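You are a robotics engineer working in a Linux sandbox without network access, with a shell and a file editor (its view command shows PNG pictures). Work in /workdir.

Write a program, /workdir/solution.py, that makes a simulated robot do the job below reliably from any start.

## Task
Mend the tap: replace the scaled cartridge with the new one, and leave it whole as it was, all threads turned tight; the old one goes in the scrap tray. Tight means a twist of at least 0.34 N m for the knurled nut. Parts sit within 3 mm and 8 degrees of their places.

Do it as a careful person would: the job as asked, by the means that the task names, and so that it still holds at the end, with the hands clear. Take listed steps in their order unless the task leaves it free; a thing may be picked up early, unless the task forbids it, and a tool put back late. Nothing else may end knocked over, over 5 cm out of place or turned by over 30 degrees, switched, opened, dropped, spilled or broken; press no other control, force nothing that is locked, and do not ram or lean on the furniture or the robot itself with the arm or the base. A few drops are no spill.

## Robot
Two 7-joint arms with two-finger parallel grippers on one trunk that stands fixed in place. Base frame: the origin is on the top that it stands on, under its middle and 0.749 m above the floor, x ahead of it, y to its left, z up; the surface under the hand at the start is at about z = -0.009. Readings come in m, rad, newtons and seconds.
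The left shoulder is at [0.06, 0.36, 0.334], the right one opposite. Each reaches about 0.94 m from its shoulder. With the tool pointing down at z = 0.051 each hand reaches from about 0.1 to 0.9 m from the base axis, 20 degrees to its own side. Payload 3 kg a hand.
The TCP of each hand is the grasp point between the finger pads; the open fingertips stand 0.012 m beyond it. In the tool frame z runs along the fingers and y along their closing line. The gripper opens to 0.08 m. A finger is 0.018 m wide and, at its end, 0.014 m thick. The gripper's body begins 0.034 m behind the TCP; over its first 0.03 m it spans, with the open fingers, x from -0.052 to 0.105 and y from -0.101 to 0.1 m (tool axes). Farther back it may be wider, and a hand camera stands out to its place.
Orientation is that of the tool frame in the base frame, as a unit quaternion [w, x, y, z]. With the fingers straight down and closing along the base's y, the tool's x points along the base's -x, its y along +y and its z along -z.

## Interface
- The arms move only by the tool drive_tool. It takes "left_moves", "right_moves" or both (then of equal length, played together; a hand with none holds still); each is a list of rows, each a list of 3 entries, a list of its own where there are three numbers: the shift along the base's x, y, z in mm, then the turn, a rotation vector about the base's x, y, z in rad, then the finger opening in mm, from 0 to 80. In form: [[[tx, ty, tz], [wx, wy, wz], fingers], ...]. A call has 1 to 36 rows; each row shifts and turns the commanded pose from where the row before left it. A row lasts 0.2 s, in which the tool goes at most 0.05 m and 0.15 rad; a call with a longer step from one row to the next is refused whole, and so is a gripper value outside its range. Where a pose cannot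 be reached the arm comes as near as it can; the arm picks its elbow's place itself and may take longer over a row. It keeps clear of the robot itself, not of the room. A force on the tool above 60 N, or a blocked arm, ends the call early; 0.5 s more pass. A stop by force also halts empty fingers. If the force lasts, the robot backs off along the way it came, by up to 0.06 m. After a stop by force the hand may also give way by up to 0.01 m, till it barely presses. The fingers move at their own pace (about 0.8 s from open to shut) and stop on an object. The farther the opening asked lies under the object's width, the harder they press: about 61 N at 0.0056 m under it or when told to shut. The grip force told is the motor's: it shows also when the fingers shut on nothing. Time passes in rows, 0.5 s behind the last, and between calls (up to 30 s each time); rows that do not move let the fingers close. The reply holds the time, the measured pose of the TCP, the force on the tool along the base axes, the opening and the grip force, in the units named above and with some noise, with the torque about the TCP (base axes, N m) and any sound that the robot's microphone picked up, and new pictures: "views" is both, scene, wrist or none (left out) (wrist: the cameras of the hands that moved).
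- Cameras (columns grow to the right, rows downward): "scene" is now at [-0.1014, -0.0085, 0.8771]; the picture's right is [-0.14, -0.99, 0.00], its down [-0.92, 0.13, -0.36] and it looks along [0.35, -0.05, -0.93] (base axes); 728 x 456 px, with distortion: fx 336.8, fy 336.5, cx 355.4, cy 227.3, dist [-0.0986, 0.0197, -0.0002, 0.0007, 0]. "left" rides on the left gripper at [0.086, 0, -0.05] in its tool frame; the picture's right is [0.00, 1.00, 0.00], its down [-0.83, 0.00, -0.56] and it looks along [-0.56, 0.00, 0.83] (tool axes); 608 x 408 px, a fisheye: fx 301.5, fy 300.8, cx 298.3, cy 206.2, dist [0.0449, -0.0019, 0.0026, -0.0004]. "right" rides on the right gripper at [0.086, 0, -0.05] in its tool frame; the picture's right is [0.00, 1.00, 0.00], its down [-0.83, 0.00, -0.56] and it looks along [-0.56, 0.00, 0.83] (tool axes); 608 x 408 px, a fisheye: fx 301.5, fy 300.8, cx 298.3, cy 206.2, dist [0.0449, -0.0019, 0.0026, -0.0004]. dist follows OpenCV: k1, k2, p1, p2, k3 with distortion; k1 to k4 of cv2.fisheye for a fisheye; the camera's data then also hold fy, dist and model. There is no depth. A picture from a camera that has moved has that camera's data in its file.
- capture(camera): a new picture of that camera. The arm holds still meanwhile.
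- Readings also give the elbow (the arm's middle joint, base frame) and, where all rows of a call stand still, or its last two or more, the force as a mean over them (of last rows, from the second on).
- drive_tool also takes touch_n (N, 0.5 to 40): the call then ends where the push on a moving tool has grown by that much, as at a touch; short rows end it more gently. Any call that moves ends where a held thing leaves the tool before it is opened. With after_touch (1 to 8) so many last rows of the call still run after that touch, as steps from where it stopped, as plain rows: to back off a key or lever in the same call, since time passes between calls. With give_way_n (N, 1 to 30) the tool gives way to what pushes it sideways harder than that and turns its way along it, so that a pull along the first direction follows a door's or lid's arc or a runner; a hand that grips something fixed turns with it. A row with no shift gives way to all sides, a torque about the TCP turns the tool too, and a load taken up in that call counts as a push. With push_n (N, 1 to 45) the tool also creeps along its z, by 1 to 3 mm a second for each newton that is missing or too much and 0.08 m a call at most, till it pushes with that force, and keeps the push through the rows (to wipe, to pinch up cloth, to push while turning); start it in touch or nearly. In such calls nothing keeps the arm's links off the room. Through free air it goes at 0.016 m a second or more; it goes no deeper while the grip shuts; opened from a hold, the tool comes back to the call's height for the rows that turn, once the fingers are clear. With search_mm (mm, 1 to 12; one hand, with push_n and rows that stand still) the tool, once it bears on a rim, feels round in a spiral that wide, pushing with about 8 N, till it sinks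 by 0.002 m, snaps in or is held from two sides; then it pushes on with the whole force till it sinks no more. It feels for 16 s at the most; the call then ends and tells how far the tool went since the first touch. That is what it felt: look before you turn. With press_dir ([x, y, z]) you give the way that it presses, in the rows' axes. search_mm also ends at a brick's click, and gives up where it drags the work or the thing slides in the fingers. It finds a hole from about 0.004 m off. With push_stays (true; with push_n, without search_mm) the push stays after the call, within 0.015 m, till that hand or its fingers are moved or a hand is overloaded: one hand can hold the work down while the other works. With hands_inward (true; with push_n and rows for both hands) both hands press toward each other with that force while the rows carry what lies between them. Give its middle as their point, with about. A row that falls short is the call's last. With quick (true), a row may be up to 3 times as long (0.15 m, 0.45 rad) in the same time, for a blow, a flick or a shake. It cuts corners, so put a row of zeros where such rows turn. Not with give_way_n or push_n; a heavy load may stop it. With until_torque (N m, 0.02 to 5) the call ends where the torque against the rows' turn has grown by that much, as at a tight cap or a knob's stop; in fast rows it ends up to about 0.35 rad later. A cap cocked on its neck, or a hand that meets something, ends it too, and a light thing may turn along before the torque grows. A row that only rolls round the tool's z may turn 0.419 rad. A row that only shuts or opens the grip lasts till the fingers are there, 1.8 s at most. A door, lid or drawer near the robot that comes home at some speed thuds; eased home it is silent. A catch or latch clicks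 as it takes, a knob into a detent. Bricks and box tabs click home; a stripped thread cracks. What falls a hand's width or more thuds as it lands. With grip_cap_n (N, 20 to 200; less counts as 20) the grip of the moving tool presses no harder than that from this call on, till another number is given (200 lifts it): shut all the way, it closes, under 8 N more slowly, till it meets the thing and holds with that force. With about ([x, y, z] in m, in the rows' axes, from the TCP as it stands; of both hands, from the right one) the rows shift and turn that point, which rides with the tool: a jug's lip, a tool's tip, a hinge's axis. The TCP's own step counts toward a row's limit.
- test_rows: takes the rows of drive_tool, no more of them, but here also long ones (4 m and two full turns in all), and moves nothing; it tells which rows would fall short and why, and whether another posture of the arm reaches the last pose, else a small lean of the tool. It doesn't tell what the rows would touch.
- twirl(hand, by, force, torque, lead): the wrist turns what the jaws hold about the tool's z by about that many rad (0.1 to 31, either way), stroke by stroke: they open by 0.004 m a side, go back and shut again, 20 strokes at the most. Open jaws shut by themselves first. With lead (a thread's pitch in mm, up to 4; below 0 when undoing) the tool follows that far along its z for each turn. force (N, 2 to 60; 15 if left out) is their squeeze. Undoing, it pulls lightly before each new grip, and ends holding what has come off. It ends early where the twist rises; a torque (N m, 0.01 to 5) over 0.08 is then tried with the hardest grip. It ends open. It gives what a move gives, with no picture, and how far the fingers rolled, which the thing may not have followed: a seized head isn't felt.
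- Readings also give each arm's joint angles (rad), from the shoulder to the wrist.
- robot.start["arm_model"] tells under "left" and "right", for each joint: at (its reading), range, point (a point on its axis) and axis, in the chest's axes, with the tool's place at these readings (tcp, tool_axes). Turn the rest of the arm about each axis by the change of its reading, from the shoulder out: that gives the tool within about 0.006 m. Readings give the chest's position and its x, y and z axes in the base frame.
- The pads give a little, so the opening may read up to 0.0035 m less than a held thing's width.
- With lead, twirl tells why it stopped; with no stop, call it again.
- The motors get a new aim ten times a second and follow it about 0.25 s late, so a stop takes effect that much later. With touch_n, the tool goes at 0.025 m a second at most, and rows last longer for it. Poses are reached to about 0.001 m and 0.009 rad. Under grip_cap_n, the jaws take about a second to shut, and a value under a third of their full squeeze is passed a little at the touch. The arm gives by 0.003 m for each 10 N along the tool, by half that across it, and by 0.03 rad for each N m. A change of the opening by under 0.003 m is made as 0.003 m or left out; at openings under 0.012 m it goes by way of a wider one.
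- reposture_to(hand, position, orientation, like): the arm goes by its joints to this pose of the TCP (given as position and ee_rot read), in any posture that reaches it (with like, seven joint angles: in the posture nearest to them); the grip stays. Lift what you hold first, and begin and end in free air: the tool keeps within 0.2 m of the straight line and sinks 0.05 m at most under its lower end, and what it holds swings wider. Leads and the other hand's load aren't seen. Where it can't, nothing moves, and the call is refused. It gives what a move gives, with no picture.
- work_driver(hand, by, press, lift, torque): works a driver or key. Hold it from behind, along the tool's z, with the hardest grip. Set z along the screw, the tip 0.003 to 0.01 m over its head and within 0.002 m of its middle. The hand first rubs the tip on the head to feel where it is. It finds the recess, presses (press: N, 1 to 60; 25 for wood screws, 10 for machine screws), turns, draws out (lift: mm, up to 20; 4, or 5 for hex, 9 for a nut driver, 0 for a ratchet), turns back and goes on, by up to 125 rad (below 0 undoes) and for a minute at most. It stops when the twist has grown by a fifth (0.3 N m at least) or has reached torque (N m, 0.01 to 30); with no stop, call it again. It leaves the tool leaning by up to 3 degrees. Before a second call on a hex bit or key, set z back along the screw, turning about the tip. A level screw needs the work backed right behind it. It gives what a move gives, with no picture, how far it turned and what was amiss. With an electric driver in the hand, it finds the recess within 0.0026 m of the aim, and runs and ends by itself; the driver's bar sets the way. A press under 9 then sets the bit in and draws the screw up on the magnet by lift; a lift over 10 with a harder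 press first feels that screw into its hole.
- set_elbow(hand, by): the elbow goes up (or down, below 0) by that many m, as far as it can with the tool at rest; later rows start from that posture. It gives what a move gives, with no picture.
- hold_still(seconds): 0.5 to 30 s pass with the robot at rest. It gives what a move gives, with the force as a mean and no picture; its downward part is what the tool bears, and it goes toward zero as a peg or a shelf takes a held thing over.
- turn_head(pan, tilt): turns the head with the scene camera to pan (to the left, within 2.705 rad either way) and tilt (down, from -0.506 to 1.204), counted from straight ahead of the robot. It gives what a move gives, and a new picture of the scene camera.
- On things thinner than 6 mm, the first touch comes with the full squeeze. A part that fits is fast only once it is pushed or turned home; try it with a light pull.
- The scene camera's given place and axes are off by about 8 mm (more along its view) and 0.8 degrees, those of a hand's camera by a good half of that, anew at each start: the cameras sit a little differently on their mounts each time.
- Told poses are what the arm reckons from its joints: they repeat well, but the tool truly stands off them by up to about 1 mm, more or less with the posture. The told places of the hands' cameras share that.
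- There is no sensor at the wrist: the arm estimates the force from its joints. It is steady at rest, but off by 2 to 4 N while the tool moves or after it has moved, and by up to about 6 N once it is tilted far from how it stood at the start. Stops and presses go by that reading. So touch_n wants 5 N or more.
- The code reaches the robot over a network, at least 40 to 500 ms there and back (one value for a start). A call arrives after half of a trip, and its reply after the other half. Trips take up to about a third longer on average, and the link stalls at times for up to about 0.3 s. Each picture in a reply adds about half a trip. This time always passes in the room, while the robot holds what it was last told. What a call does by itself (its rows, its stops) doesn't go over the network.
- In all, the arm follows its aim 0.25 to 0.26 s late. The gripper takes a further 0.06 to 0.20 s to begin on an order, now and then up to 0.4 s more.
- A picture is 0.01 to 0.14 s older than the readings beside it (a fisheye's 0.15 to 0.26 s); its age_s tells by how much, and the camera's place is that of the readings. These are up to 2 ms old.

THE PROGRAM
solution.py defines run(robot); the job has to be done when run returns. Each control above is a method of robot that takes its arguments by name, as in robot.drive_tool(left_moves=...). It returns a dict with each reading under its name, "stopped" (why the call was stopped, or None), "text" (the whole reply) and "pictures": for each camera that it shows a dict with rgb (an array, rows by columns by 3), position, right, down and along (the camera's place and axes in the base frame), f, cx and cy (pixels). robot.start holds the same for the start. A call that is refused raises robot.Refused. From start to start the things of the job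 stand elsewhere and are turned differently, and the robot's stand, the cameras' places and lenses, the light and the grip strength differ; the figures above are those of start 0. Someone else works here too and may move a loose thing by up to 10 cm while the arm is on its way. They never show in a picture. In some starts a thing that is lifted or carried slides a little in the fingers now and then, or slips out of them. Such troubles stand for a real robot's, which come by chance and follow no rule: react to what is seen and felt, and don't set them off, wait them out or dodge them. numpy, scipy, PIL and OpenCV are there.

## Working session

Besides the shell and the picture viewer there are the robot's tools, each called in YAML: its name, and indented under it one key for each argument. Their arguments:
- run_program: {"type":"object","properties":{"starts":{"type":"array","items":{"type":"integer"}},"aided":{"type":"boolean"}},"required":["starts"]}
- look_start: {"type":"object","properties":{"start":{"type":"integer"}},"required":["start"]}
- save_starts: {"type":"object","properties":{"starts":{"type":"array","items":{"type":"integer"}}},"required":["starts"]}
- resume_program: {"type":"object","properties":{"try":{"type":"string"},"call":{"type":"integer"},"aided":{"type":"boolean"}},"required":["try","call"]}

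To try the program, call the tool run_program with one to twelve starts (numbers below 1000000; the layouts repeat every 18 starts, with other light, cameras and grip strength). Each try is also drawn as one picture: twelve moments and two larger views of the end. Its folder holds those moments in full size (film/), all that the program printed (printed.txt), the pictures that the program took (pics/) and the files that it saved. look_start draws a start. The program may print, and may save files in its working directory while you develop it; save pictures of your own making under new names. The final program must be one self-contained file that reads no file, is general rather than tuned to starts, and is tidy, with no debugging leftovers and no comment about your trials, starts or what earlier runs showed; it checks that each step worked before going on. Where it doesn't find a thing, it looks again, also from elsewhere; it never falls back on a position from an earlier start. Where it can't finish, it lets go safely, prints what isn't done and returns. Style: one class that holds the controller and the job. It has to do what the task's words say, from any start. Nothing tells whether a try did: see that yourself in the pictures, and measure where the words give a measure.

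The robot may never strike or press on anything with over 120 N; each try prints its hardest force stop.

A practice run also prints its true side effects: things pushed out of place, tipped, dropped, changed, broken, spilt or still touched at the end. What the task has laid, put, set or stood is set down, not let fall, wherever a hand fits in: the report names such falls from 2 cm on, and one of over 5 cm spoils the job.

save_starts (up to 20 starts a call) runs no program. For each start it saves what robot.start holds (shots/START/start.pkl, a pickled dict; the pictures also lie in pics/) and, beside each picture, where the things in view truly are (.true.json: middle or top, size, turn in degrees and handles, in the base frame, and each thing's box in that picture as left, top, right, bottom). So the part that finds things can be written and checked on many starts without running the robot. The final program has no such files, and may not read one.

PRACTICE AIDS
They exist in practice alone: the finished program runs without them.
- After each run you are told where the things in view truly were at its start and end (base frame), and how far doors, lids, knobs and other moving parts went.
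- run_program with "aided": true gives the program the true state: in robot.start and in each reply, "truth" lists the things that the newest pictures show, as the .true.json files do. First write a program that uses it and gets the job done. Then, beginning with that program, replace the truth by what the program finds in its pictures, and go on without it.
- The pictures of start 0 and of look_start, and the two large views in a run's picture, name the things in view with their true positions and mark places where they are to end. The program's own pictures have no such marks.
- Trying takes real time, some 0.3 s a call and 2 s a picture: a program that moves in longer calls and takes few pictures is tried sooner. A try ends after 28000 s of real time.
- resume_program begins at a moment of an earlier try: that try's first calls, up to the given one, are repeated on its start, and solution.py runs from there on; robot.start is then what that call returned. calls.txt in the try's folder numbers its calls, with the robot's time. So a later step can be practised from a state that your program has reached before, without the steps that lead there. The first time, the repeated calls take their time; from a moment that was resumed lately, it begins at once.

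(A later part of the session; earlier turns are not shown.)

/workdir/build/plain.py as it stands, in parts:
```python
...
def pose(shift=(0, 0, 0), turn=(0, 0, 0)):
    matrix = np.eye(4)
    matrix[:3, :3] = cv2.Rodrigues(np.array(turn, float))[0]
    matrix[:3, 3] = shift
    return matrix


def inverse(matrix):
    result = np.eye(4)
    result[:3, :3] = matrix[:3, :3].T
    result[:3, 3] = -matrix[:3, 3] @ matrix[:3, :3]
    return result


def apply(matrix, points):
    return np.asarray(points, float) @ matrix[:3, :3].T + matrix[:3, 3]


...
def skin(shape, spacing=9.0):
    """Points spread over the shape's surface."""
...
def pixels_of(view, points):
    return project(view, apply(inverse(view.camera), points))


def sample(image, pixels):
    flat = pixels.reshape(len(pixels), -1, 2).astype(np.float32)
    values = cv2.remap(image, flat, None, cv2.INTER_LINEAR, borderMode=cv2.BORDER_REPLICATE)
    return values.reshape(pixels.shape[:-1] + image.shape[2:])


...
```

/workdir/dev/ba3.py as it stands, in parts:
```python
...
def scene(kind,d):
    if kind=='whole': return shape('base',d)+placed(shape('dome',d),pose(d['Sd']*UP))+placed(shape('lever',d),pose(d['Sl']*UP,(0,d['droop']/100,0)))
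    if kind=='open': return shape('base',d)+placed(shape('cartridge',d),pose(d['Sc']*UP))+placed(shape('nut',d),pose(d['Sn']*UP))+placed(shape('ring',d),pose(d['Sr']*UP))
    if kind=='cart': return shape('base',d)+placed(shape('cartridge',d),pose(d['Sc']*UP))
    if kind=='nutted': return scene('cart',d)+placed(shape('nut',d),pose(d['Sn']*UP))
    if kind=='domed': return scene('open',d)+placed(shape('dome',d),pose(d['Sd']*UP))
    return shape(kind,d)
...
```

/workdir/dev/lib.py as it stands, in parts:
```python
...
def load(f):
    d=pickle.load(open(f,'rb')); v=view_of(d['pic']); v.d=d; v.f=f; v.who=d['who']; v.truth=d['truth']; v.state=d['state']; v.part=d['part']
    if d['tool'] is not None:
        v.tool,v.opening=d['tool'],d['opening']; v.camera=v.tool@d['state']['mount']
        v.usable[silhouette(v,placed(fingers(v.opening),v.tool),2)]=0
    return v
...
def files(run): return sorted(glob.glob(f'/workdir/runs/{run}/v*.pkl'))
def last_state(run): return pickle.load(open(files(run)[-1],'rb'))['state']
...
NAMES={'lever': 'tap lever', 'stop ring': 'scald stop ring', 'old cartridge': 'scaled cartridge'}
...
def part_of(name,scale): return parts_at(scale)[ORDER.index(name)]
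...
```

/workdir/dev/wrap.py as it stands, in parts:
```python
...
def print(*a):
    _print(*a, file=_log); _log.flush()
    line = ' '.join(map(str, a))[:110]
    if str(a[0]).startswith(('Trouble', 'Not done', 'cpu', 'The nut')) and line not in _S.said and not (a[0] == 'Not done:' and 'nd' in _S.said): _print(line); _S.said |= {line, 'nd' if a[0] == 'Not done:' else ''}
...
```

View /tmp/after.png

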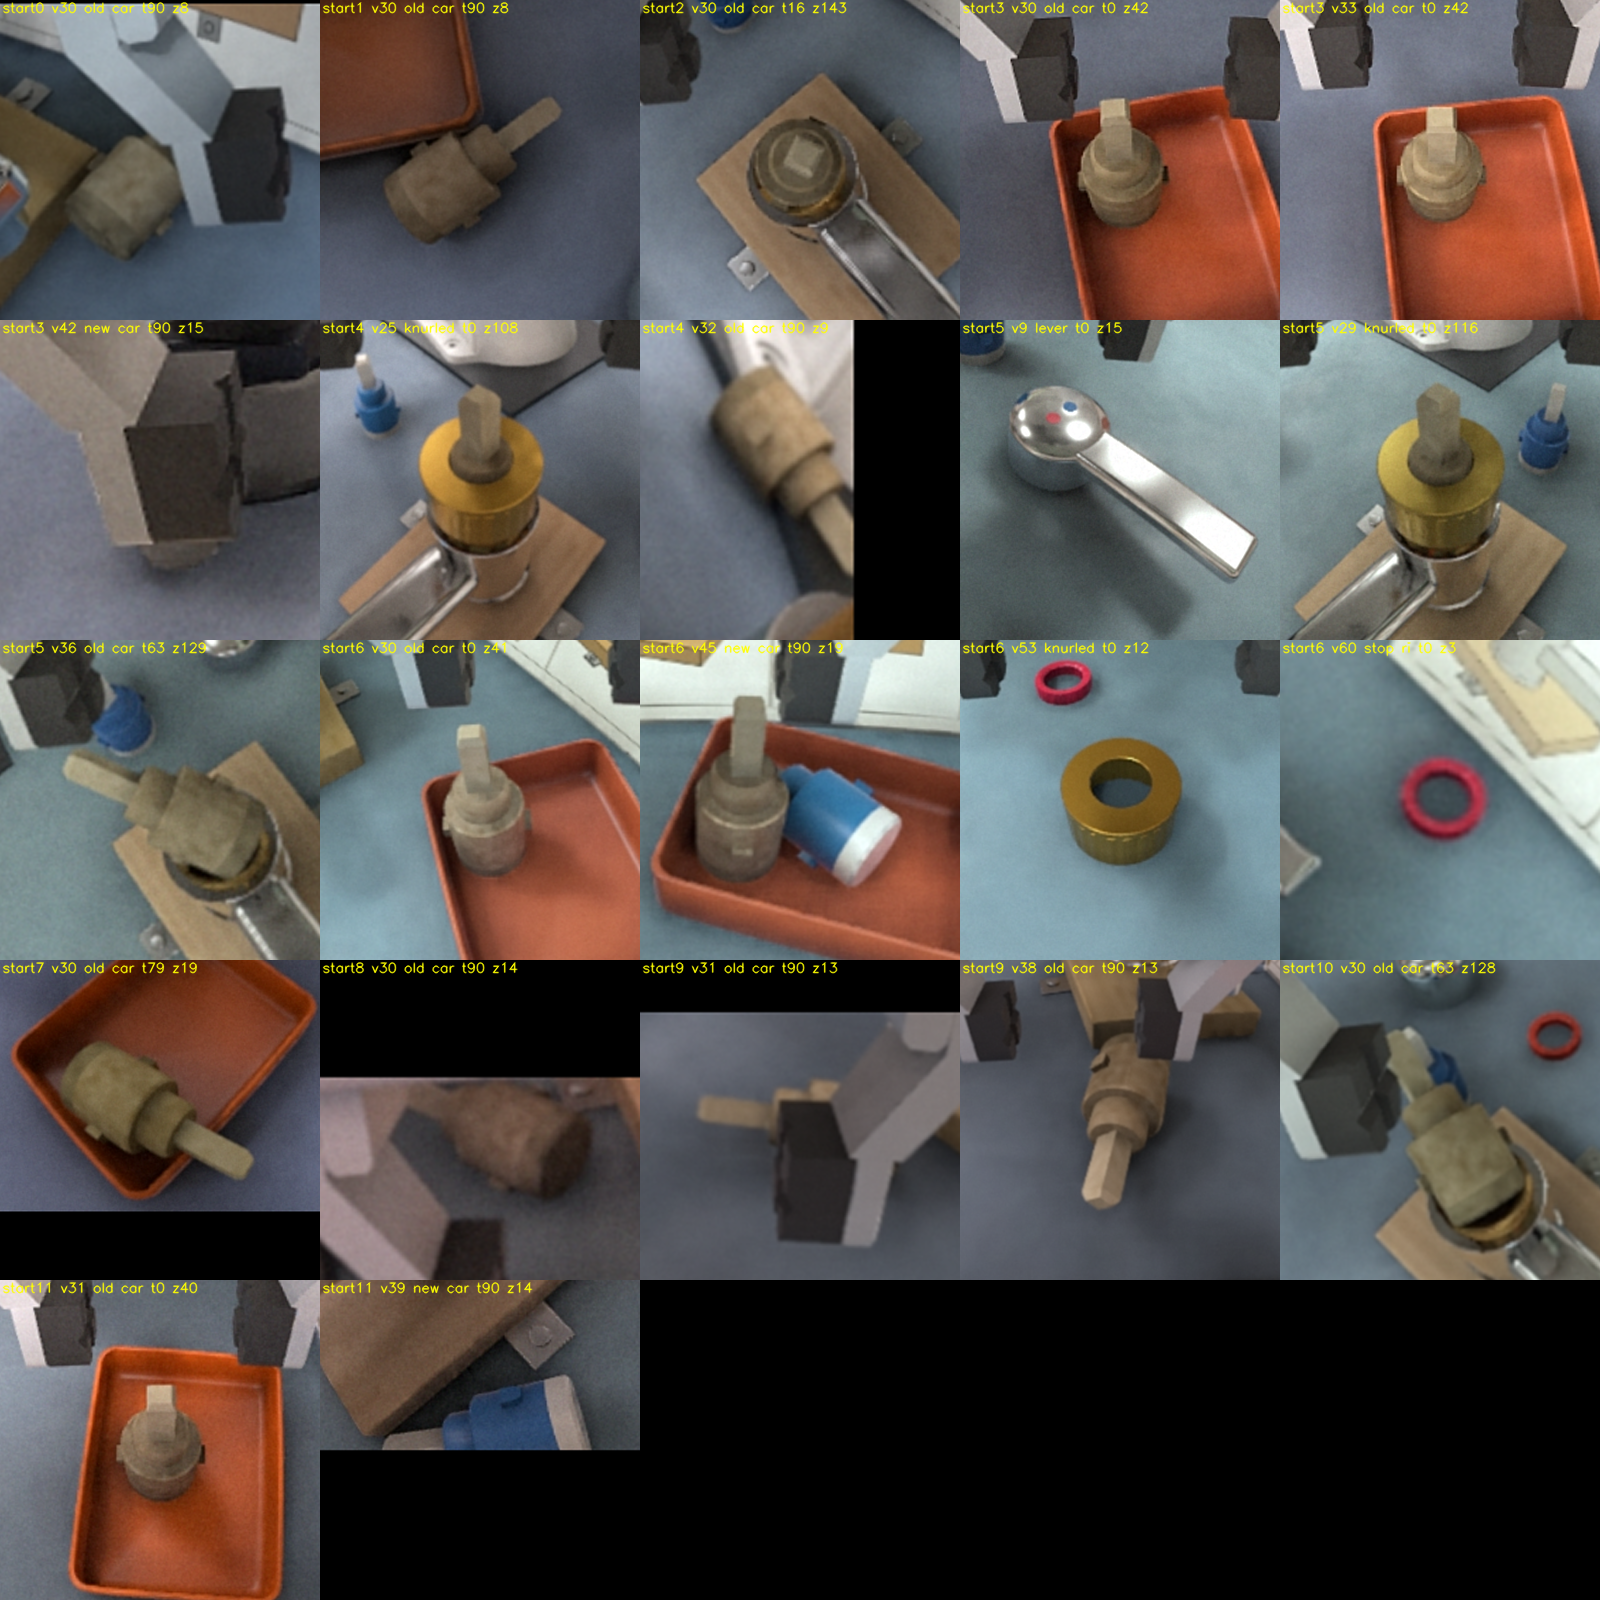

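```bash
cd /workdir && for s in 4 5; do echo == $s; grep -v '   match\|   test\|   fit' runs/036_start$s/log.txt | grep -B4 "left the tool" | sed 's/F\[[^]]*\]//; s/(\[[^]]*\],//' | cut -c1-200; done; echo == 3; grep -v '   match\|   test' runs/036_start3/log.txt | grep -A42 "DROP ('old" | sed 's/F\[[^]]*\]//; s/(\[[^]]*\],//' | cut -c1-170; echo == 6;  grep -v '   match\|   test' runs/036_start6/log.txt | grep -A32 "DROP ('new" | sed 's/F\[[^]]*\]//; s/(\[[^]]*\],//' | cut -c1-170
```

```text
== 4
   grip force 44.4
 244.8 pick>unscrew [249.6, 151.1, 123.1] h-144.6 l0.3  Tz0.06 w47.2 
 245.6 pick>unscrew [249.7, 151.1, 126.8] h-144.8 l0.2  Tz0.01 w47.2 
 247.3 pick>take>rise>move [250.0, 152.0, 143.5] h-144.8 l0.2  Tz-0.07 w47.2 
 248.5 lift_clear>rise>move [249.9, 151.5, 188.4] h-145.0 l0.6  Tz0.04 w20.2 ['stopped in row 4 : the held thing left the tool']
== 5
  63.4 lift_clear>rise>move [253.0, 92.7, 199.0] h92.6 l0.3  Tz-0.26 w44.4 
  67.9 set_down>carry_over>travel [331.4, 240.5, 74.9] h179.8 l1.6  Tz-0.11 w44.4  [])
  68.8 set_down>carry_over>look [331.3, 240.0, 74.9] h179.8 l1.6  Tz-0.07 w44.4 
   GRIP lever moved [-2.43  0.12  0.11] turned [-0.04 -5.53  0.  ]
  70.5 set_down>travel [333.5, 240.8, 63.7] h-179.8 l3.9  Tz-0.03 w8.5  ['stopped in row 2 : the held thing left the tool'])
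--
 265.3 pick>unscrew [252.9, 93.0, 132.0] h-147.3 l0.3  Tz-0.03 w48.3 
 266.2 pick>unscrew [252.9, 93.2, 135.5] h-147.4 l0.3  Tz-0.10 w48.3 
 267.8 pick>take>rise>move [252.8, 93.0, 152.0] h-147.5 l0.1  Tz-0.24 w48.3 
 269.6 lift_clear>rise>move [252.1, 93.0, 211.9] h-147.5 l0.1  Tz-0.24 w49.0 
 270.6 set_down>carry_over>travel [252.1, 93.0, 211.9] h-147.5 l0.1  Tz-0.23 w0.0  ['stopped in row 1 : the held thing left the tool'])
== 3
DROP ('old cartridge', 0) 20 of 24
 307.0 set_down>carry_over>travel [151.4, -174.7, 164.1] h-140.1 l20.2  Tz-0.08 w23.9  ['heard: thud'])
Trouble* 307 set_down>carry_over>travel heard: thud
 308.3 set_down>carry_over>travel [151.4, -174.7, 164.2] h-140.1 l20.1  Tz-0.06 w0.0  [])
 309.5 set_down>carry_over>travel>let_go>set_fingers [151.3, -174.7, 164.2] h-140.1 l20.1  Tz-0.06 w34.1  [])
Trouble: the old cartridge slipped out of the fingers
 313.9 straighten_arm>travel [267.8, 114.9, 378.4] h111.0 l0.0  Tz-0.07 w34.1  [])
 316.6 straighten_arm>align_arm [267.3, 114.3, 378.0] h110.9 l0.0  Tz-0.08 w34.1  [])
 321.1 pick>approach>go_above>travel [151.0, -173.4, 131.0] h40.4 l20.2  Tz-0.15 w34.1  [])
 322.0 pick>approach>look [151.2, -173.3, 131.2] h40.4 l20.1  Tz-0.13 w34.1 
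   fit v30 old cartridge 0.24 [141.7, -158.0, 1.8, -137.8, 0.0] ('TRUE', [0.159, -0.151, 0.042], 0.002, 44.0, 0)
   fit v30 old cartridge 0.32 [141.0, -126.7, 18.6, 119.7, 90.0] ('TRUE', [0.159, -0.151, 0.042], 0.002, 44.0, 0)
   fit v30 old cartridge 0.36 [133.3, -137.7, 26.4, 144.2, 102.9] ('TRUE', [0.159, -0.151, 0.042], 0.002, 44.0, 0)
   fit v30 old cartridge 0.63 [158.8, -151.4, 2.2, -136.5, 0.1] ('TRUE', [0.159, -0.151, 0.042], 0.002, 44.0, 0)
   fit v30 old cartridge 0.32 [180.4, -153.5, 18.6, 160.2, 90.0] ('TRUE', [0.159, -0.151, 0.042], 0.002, 44.0, 0)
   fit v30 old cartridge 0.25 [199.0, -198.4, 26.4, -36.9, 103.0] ('TRUE', [0.159, -0.151, 0.042], 0.002, 44.0, 0)
 328.2 pick>approach>go_above>travel [159.0, -150.6, 130.6] h43.5 l20.1  Tz-0.07 w34.1  [])
 329.0 pick>approach>look [158.8, -151.1, 130.5] h43.5 l20.0  Tz-0.10 w34.1 
   fit v31 old cartridge 0.65 [158.7, -151.4, 2.3, -134.2, 0.1] ('TRUE', [0.159, -0.151, 0.042], 0.002, 44.0, 0)
   fit v31 old cartridge 0.33 [179.2, -156.8, 18.5, -32.8, 90.1] ('TRUE', [0.159, -0.151, 0.042], 0.002, 44.0, 0)
   fit v31 old cartridge 0.25 [200.9, -193.0, 26.5, -32.1, 103.0] ('TRUE', [0.159, -0.151, 0.042], 0.002, 44.0, 0)
 332.2 pick>move [159.4, -151.3, 122.4] h45.7 l20.2  Tz-0.01 w34.1 
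 336.4 pick>lower>move [159.2, -151.5, 69.3] h45.7 l19.9  Tz-0.03 w34.1 
 337.7 pick>set_fingers [159.0, -151.5, 68.4] h45.7 l19.9  Tz-0.03 w9.9 
   grip force 35.8
 338.6 pick>look [159.0, -151.4, 68.4] h45.7 l19.9  Tz-0.01 w9.9 
 340.3 pick>take>rise>move [159.1, -151.2, 84.7] h45.8 l19.9  Tz0.08 w9.9 
 341.4 lift_clear>rise>move [159.2, -151.4, 98.2] h45.7 l19.9  Tz0.02 w9.9 
 342.2 set_down>carry_over>travel [159.2, -151.2, 98.1] h45.7 l19.9  Tz0.00 w0.0  ['stopped in row 1 : the held thing left the tool'])
 343.4 set_down>carry_over>travel>let_go>set_fingers [159.1, -151.2, 98.0] h45.7 l19.9  Tz0.00 w34.1  [])
Trouble: the old cartridge slipped out of the fingers
 347.3 straighten_arm>travel [269.7, 115.2, 378.5] h111.3 l0.1  Tz-0.12 w34.1  [])
 350.0 straighten_arm>align_arm [269.8, 115.5, 378.5] h111.1 l0.4  Tz-0.12 w34.1  [])
 353.9 pick>approach>go_above>travel [158.4, -151.7, 130.7] h46.0 l20.1  Tz0.00 w34.1  [])
 354.8 pick>approach>look [158.5, -151.5, 130.9] h46.0 l20.1  Tz-0.02 w34.1 
   fit v33 old cartridge 0.60 [160.8, -148.4, 2.1, 48.7, 0.1] ('TRUE', [0.161, -0.148, 0.042], 0.002, 45.0, 0)
   fit v33 old cartridge 0.29 [181.6, -152.1, 18.6, -29.3, 90.0] ('TRUE', [0.161, -0.148, 0.042], 0.002, 45.0, 0)
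   fit v33 old cartridge 0.28 [170.3, -119.9, 26.6, 62.3, 103.0] ('TRUE', [0.161, -0.148, 0.042], 0.002, 45.0, 0)
 357.9 pick>move [160.1, -148.0, 122.0] h48.9 l20.4  Tz-0.06 w34.1 
 362.2 pick>lower>move [161.4, -147.7, 68.8] h48.9 l20.4  Tz-0.01 w34.1 
 363.5 pick>set_fingers [161.3, -147.7, 68.8] h48.8 l20.0  Tz-0.01 w9.9 
   grip force 36.2
 364.4 pick>look [161.3, -147.7, 68.8] h48.8 l20.0  Tz-0.03 w9.9 
== 6
DROP ('new cartridge', 1) 15 of 23
 498.5 insert>carry_over>travel [313.3, -103.9, 170.9] h96.9 l0.3  Tz-0.01 w23.5  [])
 500.0 insert>carry_over>travel [313.4, -104.2, 170.8] h96.9 l0.3  Tz-0.01 w0.0  [])
 501.6 insert>carry_over>travel>let_go>set_fingers [313.4, -104.2, 170.8] h96.9 l0.3  Tz0.00 w34.1  [])
Trouble: the new cartridge slipped out of the fingers
 506.0 pick>approach>go_above>travel [314.2, -104.3, 123.1] h7.1 l0.2  Tz0.03 w34.1  [])
 507.2 pick>approach>look [314.0, -104.4, 122.9] h7.2 l0.2  Tz0.03 w34.1 
   fit v45 new cartridge 0.25 [322.9, -103.7, -1.5, 48.6, 0.0] ('TRUE', [0.374, -0.14, 0.019], -0.006, 140.0, 90)
   fit v45 new cartridge 0.25 [347.3, -91.3, 14.9, -119.7, 90.0] ('TRUE', [0.374, -0.14, 0.019], -0.006, 140.0, 90)
   fit v45 new cartridge 0.24 [374.7, -120.0, 22.4, -12.8, 103.0] ('TRUE', [0.374, -0.14, 0.019], -0.006, 140.0, 90)
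   fit v45 new cartridge 0.48 [356.9, -116.0, 2.6, 6.4, 0.1] ('TRUE', [0.374, -0.14, 0.019], -0.006, 140.0, 90)
   fit v45 new cartridge 0.53 [350.6, -171.2, 19.0, 52.2, 90.0] ('TRUE', [0.374, -0.14, 0.019], -0.006, 140.0, 90)
   fit v45 new cartridge 0.40 [346.7, -164.9, 26.4, -141.5, 103.0] ('TRUE', [0.374, -0.14, 0.019], -0.006, 140.0, 90)
 518.0 pick>approach>go_above>travel [357.1, -116.5, 127.3] h96.3 l0.1  Tz0.14 w34.1  [])
 519.2 pick>approach>look [357.0, -116.6, 127.3] h96.3 l0.1  Tz0.14 w34.1 
   fit v46 new cartridge 0.45 [357.5, -116.2, 2.8, 99.0, 0.1] ('TRUE', [0.374, -0.14, 0.019], -0.006, 140.0, 90)
   fit v46 new cartridge 0.26 [411.2, -133.1, 18.8, 174.5, 90.0] ('TRUE', [0.374, -0.14, 0.019], -0.006, 140.0, 90)
   fit v46 new cartridge 0.24 [352.1, -172.7, 26.4, -113.7, 103.0] ('TRUE', [0.374, -0.14, 0.019], -0.006, 140.0, 90)
 523.7 pick>move [357.9, -115.7, 119.9] h99.1 l0.3  Tz0.06 w34.1 
 528.5 pick>lower>move [357.3, -116.1, 64.5] h99.2 l0.2  Tz-0.01 w34.1 
 530.0 pick>set_fingers [357.4, -116.1, 64.6] h99.1 l0.2  Tz-0.01 w9.7 
   grip force 34.2
 531.2 pick>look [357.4, -116.1, 64.6] h99.1 l0.2  Tz-0.02 w9.7 
 533.4 pick>take>rise>move [357.3, -115.9, 80.2] h99.1 l0.2  Tz-0.19 w9.7 
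 534.8 lift_clear>rise>move [357.4, -116.0, 93.9] h99.2 l0.2  Tz-0.01 w9.7 
 539.0 insert>carry_over>travel [243.6, 48.2, 183.2] h95.4 l0.3  Tz0.02 w9.7  [])
 540.2 insert>carry_over>look [243.7, 48.1, 183.4] h95.4 l0.3  Tz0.01 w9.7 
   fit v48 new cartridge 0.58 [243.8, 48.2, 121.8, 95.4, 0.1] ('TRUE', [0.377, -0.143, 0.02], -0.003, 140.0, 90)
   fit v48 new cartridge 0.48 [243.9, 47.4, 124.5, 95.4, 0.1] ('TRUE', [0.377, -0.143, 0.02], -0.003, 140.0, 90)
   fit v48 new cartridge 0.57 [243.9, 47.1, 122.8, 95.4, 2.6] ('TRUE', [0.377, -0.143, 0.02], -0.003, 140.0, 90)
   GRIP new cartridge moved [ 0. -0.  0.] turned [-0.  0.  0.]
 542.0 insert>move [244.2, 49.0, 176.6] h94.9 l0.1  Tz0.03 w9.7 
 546.8 insert>lower>move [244.6, 48.2, 142.3] h95.5 l0.1  Tz-0.03 w9.7 ['stopped in row 19 : the force on the tool changed by as much as was asked']
```

```bash
cd /workdir && grep -v '   match\|   test\|   fit' runs/036_start3/log.txt | grep -A14 "^ 364.4" | sed 's/F\[[^]]*\]//; s/(\[[^]]*\],//' | cut -c1-170; echo; grep -v '   match\|   test\|   fit' runs/036_start11/log.txt | grep -A3 "DROP ('old" | sed 's/F\[[^]]*\]//; s/(\[[^]]*\],//' | cut -c1-170;  for s in 0 1 7 8 11; do echo == $s; tac runs/036_start$s/log.txt | sed '/DROP/q' | tac > /tmp/l.txt; grep "   fit" /tmp/l.txt | sort -k5,5 -r | head -2 | cut -c1-150; grep "   test" /tmp/l.txt | grep go_above | sed 's/.*(row [0-9]*: //; s/; short.*//' | sort | uniq -c; done
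```

```text
 364.4 pick>look [161.3, -147.7, 68.8] h48.8 l20.0  Tz-0.03 w9.9 
 366.1 pick>take>rise>move [160.8, -147.9, 84.3] h48.8 l20.0  Tz-0.06 w9.9 
 367.2 lift_clear>rise>move [160.7, -148.5, 98.3] h48.8 l20.0  Tz0.05 w9.9 
 370.0 set_down>carry_over>travel [151.6, -174.0, 130.5] h39.9 l20.0  Tz-0.14 w9.9  [])
 370.8 set_down>carry_over>look [151.6, -173.9, 130.5] h40.1 l20.1  Tz-0.12 w9.9 
   GRIP old cartridge moved [0. 0. 0.] turned [-0.  0.  0.]
 373.3 set_down>travel [151.6, -174.8, 120.6] h40.1 l20.1  Tz0.01 w9.9  [])
 376.6 set_down>lower>move [152.1, -173.6, 84.5] h40.0 l20.0  Tz0.05 w9.9 
 380.1 set_down>lower>move [151.8, -174.2, 68.7] h40.0 l20.0  Tz-0.17 w9.9 ['stopped in row 14 : the force on the tool changed by as much as was asked']
 381.4 set_down>leave>let_go>set_fingers [151.9, -174.1, 68.7] h39.9 l20.0  Tz-0.15 w33.8 
 382.2 set_down>leave>look [151.9, -174.1, 68.7] h39.9 l20.0  Tz-0.15 w33.8 
 386.6 set_down>leave>rise>move [152.0, -174.1, 130.5] h40.0 l20.0  Tz-0.06 w33.8 
 387.5 set_down>leave>look [152.0, -174.1, 130.3] h40.0 l20.0  Tz-0.06 w33.8 
 390.5 set_down>look [152.0, -174.1, 130.3] h40.0 l20.0  Tz-0.05 w33.8 
Done: put the old cartridge in the scrap tray

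DROP ('old cartridge', 0) 13 of 15
 283.7 set_down>carry_over>travel [198.4, -190.7, 127.7] h80.0 l20.4  Tz0.12 w23.7  ['heard: thud'])
Trouble* 284 set_down>carry_over>travel heard: thud
 284.9 set_down>carry_over>travel [198.5, -191.0, 127.7] h80.0 l20.4  Tz0.06 w0.0  [])
== 0
   fit v31 old cartridge 0.69 [229.2, -67.4, 6.5, -2.9, 90.0] ('TRUE', [0.268, -0.064, 0.008], -0.018, -84.0, 90)
   fit v59 old cartridge 0.59 [265.0, -64.6, 6.5, -174.8, 90.0] ('TRUE', [0.268, -0.064, 0.008], -0.018, -84.0, 90)
== 1
   fit v37 old cartridge 0.78 [282.4, -179.0, 7.8, 103.0, 90.0] ('TRUE', [0.271, -0.142, 0.008], -0.011, 17.0, 90)
   fit v37 old cartridge 0.78 [282.4, -179.0, 7.8, 102.9, 90.0] ('TRUE', [0.271, -0.142, 0.008], -0.011, 17.0, 90)
== 7
   fit v36 old cartridge 0.61 [130.7, -140.0, 10.7, -11.4, 90.0] ('TRUE', [0.177, -0.152, 0.019], -0.008, 140.0, 79)
   fit v40 old cartridge 0.49 [139.8, -138.8, 18.7, 158.8, 103.0] ('TRUE', [0.177, -0.152, 0.019], -0.008, 140.0, 79)
== 8
   fit v31 old cartridge 0.59 [145.4, -24.0, 13.2, 124.7, 89.9] ('TRUE', [0.128, 0.013, 0.014], -0.013, -155.0, 90)
   fit v31 old cartridge 0.58 [145.3, -24.2, 13.3, 123.9, 89.9] ('TRUE', [0.128, 0.013, 0.014], -0.013, -155.0, 90)
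== 11
   fit v43 new cartridge 0.65 [331.3, 116.2, 13.7, 64.6, 90.0] ('TRUE', [0.316, 0.081, 0.014], -0.012, -26.0, 90)
   fit v50 new cartridge 0.64 [331.7, 116.2, 13.7, 66.0, 90.0] ('TRUE', [0.316, 0.081, 0.014], -0.012, -26.0, 90)
```

```bash
cd /workdir && tac runs/036_start9/log.txt | sed '/DROP/q' | tac | grep -v '   match\|   test\|   fit\|>look\|straighten\|grip force' | sed 's/F\[[^]]*\]//; s/(\[[^]]*\],//; s/the force on the tool changed by as much as was asked/touch/; s/Tz[-0-9.]* //; s/pick>approach>//' | cut -c1-140 | head -90
```

```text
DROP ('old cartridge', 0) 7 of 15
 313.1 set_down>carry_over>travel [245.4, -119.0, 194.7] h46.5 l0.1  w23.8  ['heard: thud'])
Trouble* 313 set_down>carry_over>travel heard: thud
 314.1 set_down>carry_over>travel [245.4, -118.6, 194.5] h46.7 l0.7  w0.0  [])
 315.4 set_down>carry_over>travel>let_go>set_fingers [245.4, -118.6, 194.5] h46.7 l0.7  w34.0  [])
Trouble: the old cartridge slipped out of the fingers
 320.0 go_above>travel [246.0, -119.4, 127.7] h136.4 l20.1  w34.0  [])
 347.3 go_above>travel [173.7, -27.3, 74.0] h38.0 l0.3  w33.8  [])
 367.7 go_above>travel [175.4, -29.1, 73.0] h39.2 l0.2  w34.4  [])
 372.0 pick>move [176.9, -29.4, 65.8] h40.5 l0.2  w34.4 
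 376.5 pick>lower>move [176.5, -29.6, 10.7] h40.5 l0.2  w34.4 
 377.8 pick>set_fingers [176.5, -29.5, 10.8] h40.5 l0.2  w12.0 
 380.4 pick>take>rise>move [176.9, -29.4, 26.5] h40.3 l0.2  w12.0 
 381.5 lift_clear>rise>move [177.2, -30.0, 39.8] h40.5 l0.3  w12.0 
 385.8 set_down>carry_over>travel [182.9, -39.9, 70.9] h79.9 l0.5  w12.0  [])
   GRIP old cartridge moved [-0.  0.  0.] turned [ 0. -0.  0.]
 388.3 set_down>travel [183.8, -40.8, 60.8] h80.2 l0.7  w12.2  [])
 390.2 set_down>lower>move [184.0, -40.6, 41.3] h80.3 l0.0  w0.0 ['stopped in row 7 : the held thing left the tool']
 391.5 set_down>lower>move>let_go>set_fingers [183.9, -40.8, 41.2] h80.3 l0.1  w34.0 
Trouble: the old cartridge slipped out of the fingers
 395.5 go_above>travel [184.5, -40.7, 73.5] h80.4 l0.2  w34.0  [])
 420.7 go_above>travel [191.1, -52.5, 75.7] h65.5 l20.2  w34.2  [])
 451.4 go_above>travel [194.3, -54.2, 75.1] h-110.1 l20.2  w34.4  [])
 455.6 pick>move [192.7, -53.3, 68.2] h-111.7 l20.2  w34.4 
 459.8 pick>lower>move [192.6, -53.2, 13.9] h-112.2 l19.6  w34.4 
 460.9 pick>set_fingers [192.6, -53.2, 14.0] h-112.2 l19.6  w12.6 
 463.5 pick>take>rise>move [192.8, -53.5, 30.3] h-112.2 l19.6  w12.6 
 464.6 lift_clear>rise>move [192.9, -53.5, 43.6] h-112.2 l19.6  w12.6 
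Trouble: the hand can't bring the old cartridge to the tray in this grip
 546.4 set_down>carry_over>travel [472.0, -406.8, 129.1] h56.5 l39.6  w12.6  [])
 548.7 set_down>carry_over>travel [525.7, -474.6, 121.1] h19.6 l51.2  w12.6  [])
   GRIP old cartridge moved [-0.  0.  0.] turned [-0.  0. -0.]
 551.3 set_down>travel [525.8, -473.7, 112.0] h19.5 l51.6  w12.6  [])
 554.6 set_down>lower>move [526.2, -473.3, 75.3] h19.7 l51.2  w12.6 
 557.8 set_down>lower>move [526.3, -474.2, 62.5] h19.7 l51.1  w12.6 ['stopped in row 12 : touch']
 558.8 set_down>leave>let_go>set_fingers [526.3, -474.1, 62.5] h19.7 l51.2  w33.6 
 565.7 set_down>leave>rise>move [525.7, -473.7, 124.4] h19.7 l51.1  w33.6 
Trouble: the old cartridge needs another grip
 580.8 go_above>travel [506.6, -480.7, 123.7] h102.1 l20.1  w33.6  [])
 584.4 pick>move [506.9, -479.1, 115.4] h102.6 l20.1  w33.6 
 588.7 pick>lower>move [506.9, -478.8, 61.1] h102.6 l20.1  w33.6 
 589.9 pick>set_fingers [506.8, -478.8, 61.2] h103.1 l20.0  w10.0 
 592.4 pick>take>rise>move [506.4, -478.5, 76.7] h103.1 l20.0  w8.6 
 593.6 lift_clear>rise>move [506.5, -479.5, 90.8] h103.1 l20.0  w8.6 
 598.3 set_down>carry_over>travel [226.7, -175.8, 126.6] h110.4 l20.0  w8.6  [])
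   GRIP old cartridge moved [ 0.   -0.    5.99] turned [-0.  0. -0.]
 602.0 set_down>travel [226.8, -173.4, 120.6] h110.4 l20.1  w8.6  [])
 605.1 set_down>lower>move [227.1, -172.7, 86.2] h110.4 l20.1  w8.6 
 607.0 set_down>lower>move [227.1, -173.0, 80.8] h110.4 l20.1  w8.6 ['stopped in row 6 : touch']
 608.2 set_down>lower>move [227.2, -172.9, 80.8] h110.4 l20.1  w8.6 ['stopped in row 3 : touch']
 609.7 set_down>rise>move [227.0, -174.3, 121.0] h109.8 l20.0  w8.6 
Trouble: something is in the way under the old cartridge
 612.9 set_down>carry_over>travel [234.4, -176.1, 130.8] h30.8 l19.8  w8.4  [])
   GRIP old cartridge moved [-0.  0.  0.] turned [ 0. -0. -0.]
 616.2 set_down>travel [233.9, -177.3, 121.0] h30.3 l20.1  w8.4  [])
 619.4 set_down>lower>move [234.0, -177.4, 84.7] h30.2 l19.9  w8.4 
 620.5 set_down>lower>move [234.2, -177.3, 84.8] h30.2 l19.8  w8.4 ['stopped in row 2 : touch']
 621.7 set_down>lower>move [233.8, -176.9, 84.8] h30.2 l19.8  w8.4 ['stopped in row 3 : touch']
 623.2 set_down>rise>move [233.1, -178.2, 124.8] h30.2 l19.8  w8.4 
Trouble: something is in the way under the old cartridge
 626.8 set_down>carry_over>travel [270.4, -49.1, 126.8] h-29.3 l20.2  w8.4  [])
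   GRIP old cartridge moved [-0. -0.  0.] turned [-0.  0.  0.]
 629.4 set_down>travel [270.5, -49.2, 115.8] h-29.8 l19.7  w8.4  [])
 632.5 set_down>lower>move [269.0, -48.9, 81.6] h-29.7 l20.1  w8.4 
 633.8 set_down>lower>move [269.3, -49.3, 80.6] h-29.7 l20.1  w8.4 ['stopped in row 3 : touch']
 635.0 set_down>lower>move [269.1, -48.6, 80.8] h-29.7 l20.1  w8.4 ['stopped in row 3 : touch']
 636.5 set_down>rise>move [268.7, -50.0, 120.5] h-29.7 l20.1  w8.4 
Trouble: something is in the way under the old cartridge
 641.6 set_down>carry_over>travel [231.0, -174.9, 131.6] h110.3 l20.0  w8.4  [])
   GRIP old cartridge moved [-0.   -0.    2.06] turned [-0. -0.  0.]
 645.3 set_down>travel [232.1, -175.9, 122.1] h110.3 l20.0  w8.4  [])
 648.3 set_down>lower>move [230.9, -175.6, 86.3] h110.9 l20.0  w8.4 
 649.6 set_down>lower>move [229.9, -175.8, 84.6] h110.9 l20.1  w8.4 ['stopped in row 3 : touch']
 650.8 set_down>lower>move [230.7, -175.8, 84.7] h110.7 l20.0  w8.4 ['stopped in row 3 : touch']
 652.3 set_down>rise>move [230.4, -175.6, 125.2] h110.9 l19.9  w8.4 
Trouble: something is in the way under the old cartridge
 655.5 set_down>carry_over>travel [234.1, -176.1, 131.9] h30.4 l20.1  w8.4  [])
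   GRIP old cartridge moved [ 0. -0.  0.] turned [ 0. -0.  0.]
 659.1 set_down>travel [235.3, -177.4, 122.8] h30.3 l20.1  w8.4  [])
 662.4 set_down>lower>move [235.1, -177.6, 86.2] h30.4 l20.1  w8.4 
 663.8 set_down>lower>move [235.1, -177.2, 84.7] h30.3 l20.1  w8.4 ['stopped in row 3 : touch']
 664.9 set_down>lower>move [235.1, -177.2, 84.7] h30.3 l20.1  w8.4 ['stopped in row 2 : touch']
 666.4 set_down>rise>move [235.6, -177.5, 124.3] h30.3 l19.8  w8.4 
Trouble: something is in the way under the old cartridge
 669.4 set_down>carry_over>travel [189.3, -12.5, 128.9] h70.3 l19.9  w8.4  [])
   GRIP old cartridge moved [-0.  0.  0.] turned [-0.  0.  0.]
 672.0 set_down>travel [189.1, -13.1, 118.8] h70.3 l20.0  w8.4  [])
 675.2 set_down>lower>move [189.4, -13.2, 82.0] h70.3 l20.0  w8.4 
 676.6 set_down>lower>move [189.3, -13.0, 80.6] h70.2 l20.0  w8.4 ['stopped in row 3 : touch']
 677.9 set_down>lower>move [189.7, -12.7, 81.1] h70.3 l20.1  w8.4 ['stopped in row 3 : touch']
```

```bash
cd /workdir && cat > dev/col.py <<'EOF'
exec(open('dev/lib.py').read())
R={}
for run in sorted(glob.glob('runs/03[356]*')):
    fits=pickle.load(open(run+'/fits.pkl','rb')); seen=set()
    for n,name,shape,T,sup,cam in fits:
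        if name=='?' or sup<0.5 or (n,name) in seen or n>75: continue
        v=load(run+'/v%03d.pkl'%n); v.camera=cam; t=v.truth.get(NAMES.get(name,name))
        if not t: continue
        p=part_of(name,v.state['scale'])
        if name!='lever' and np.linalg.norm(apply(T,p.middle)-np.array(t['centre'])*1000)>(5 if v.lens['model']=='fisheye' else 15): continue
        seen.add((n,name)); P=skin(shape[:2]); P=P*[.85,.85,1]; P=apply(T,P); px=pixels_of(v,P); ok=sample(v.usable,px)>.9
        if ok.any(): c=np.median(sample(v.tones,px[ok]),0); R.setdefault(name,[]).append((c[1]-c[2],c[1],c[2]))
for k,a in R.items(): print(k,len(a)); print(np.percentile(a,[0,2,50,98,100],axis=0).T)
EOF
python3 dev/col.py; python3 - <<'EOF'
import json,glob
for s in range(0,18,2):
    T={x['name']:x for x in json.load(open(glob.glob(f'/workdir/shots/{s}/pics/*scene.true.json')[0]))['things']}
    print(T['mixer tap leaflet']['size'],T.get('scrap tray',{}).get('size'),T['dome cover']['size'],end='; ')
EOF
```

```text
lever 143
[[-0.03 -0.02  0.07  0.18  0.19]
 [-0.05 -0.04  0.04  0.15  0.16]
 [-0.11 -0.11 -0.03  0.02  0.03]]
dome cover 182
[[-0.22 -0.2   0.01  0.18  0.21]
 [-0.14 -0.13  0.    0.12  0.17]
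 [-0.13 -0.11  0.    0.09  0.11]]
stop ring 204
[[ 0.33  0.54  0.78  1.11  1.23]
 [ 0.39  0.52  0.77  1.12  1.18]
 [-0.27 -0.25 -0.05  0.34  0.37]]
knurled nut 207
[[ 0.22  0.48  0.72  1.02  1.1 ]
 [ 0.    0.08  0.21  0.31  0.34]
 [-0.8  -0.73 -0.52 -0.35 -0.22]]
old cartridge 134
[[ 0.18  0.19  0.34  0.58  0.63]
 [ 0.03  0.04  0.14  0.29  0.34]
 [-0.38 -0.33 -0.18 -0.11 -0.1 ]]
new cartridge 165
[[-0.95 -0.92 -0.64 -0.17  0.01]
 [-0.67 -0.65 -0.33 -0.04  0.03]
 [ 0.02  0.12  0.28  0.39  0.45]]
[0.446, 0.205, 0.282] None [0.052, 0.052, 0.045]; [0.446, 0.205, 0.282] [0.128, 0.099, 0.027] [0.056, 0.056, 0.05]; [0.425, 0.195, 0.268] None [0.053, 0.053, 0.046]; [0.443, 0.203, 0.28] [0.129, 0.095, 0.028] [0.051, 0.051, 0.045]; [0.397, 0.182, 0.251] None [0.054, 0.054, 0.048]; [0.431, 0.197, 0.272] None [0.054, 0.054, 0.047]; [0.402, 0.185, 0.254] [0.12, 0.093, 0.026] [0.053, 0.053, 0.047]; [0.449, 0.206, 0.283] [0.126, 0.099, 0.028] [0.057, 0.057, 0.05]; [0.414, 0.19, 0.262] None [0.056, 0.056, 0.049]; 
```

```bash
cd /workdir && cat > /tmp/t.py <<'EOF'
exec(open('dev/lib.py').read())
out=[]
for run in sorted(glob.glob('runs/03[356]*')):
    fs=files(run[5:]); st=last_state(run[5:]); t=next(d['truth']['mixer tap leaflet'] for d in (pickle.load(open(f,'rb')) for f in fs) if 'mixer tap leaflet' in d['truth'])
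    W,D,H=np.array(t['size'])*1000; L=pose(np.array(t['centre'])*1000,(0,0,np.radians(t['yaw']+90)))
    c=apply(inverse(st['leaflet'])@L,[(-D/2,-W/2,0),(-D/2,W/2,0)]); out.append([c[0,0],c[1,0],c[0,1],c[1,1],H])
print(np.percentile(out,[0,10,50,90,100],axis=0))
EOF
python3 /tmp/t.py; grep -n "in_hand\|gap_for\|\.width\b\|\.height\|is_upright" src/*.py dev/wrap.py | grep -v "self.width()" | wc -l
```

```text
[[  -9.78  -16.09 -233.78  190.18  251.  ]
 [  -5.93   -5.38 -218.2   196.22  254.  ]
 [  -0.89   -0.61 -210.59  215.35  268.  ]
 [   5.79    4.98 -201.89  233.45  282.  ]
 [  13.56    7.74 -188.81  235.51  285.  ]]
43
```

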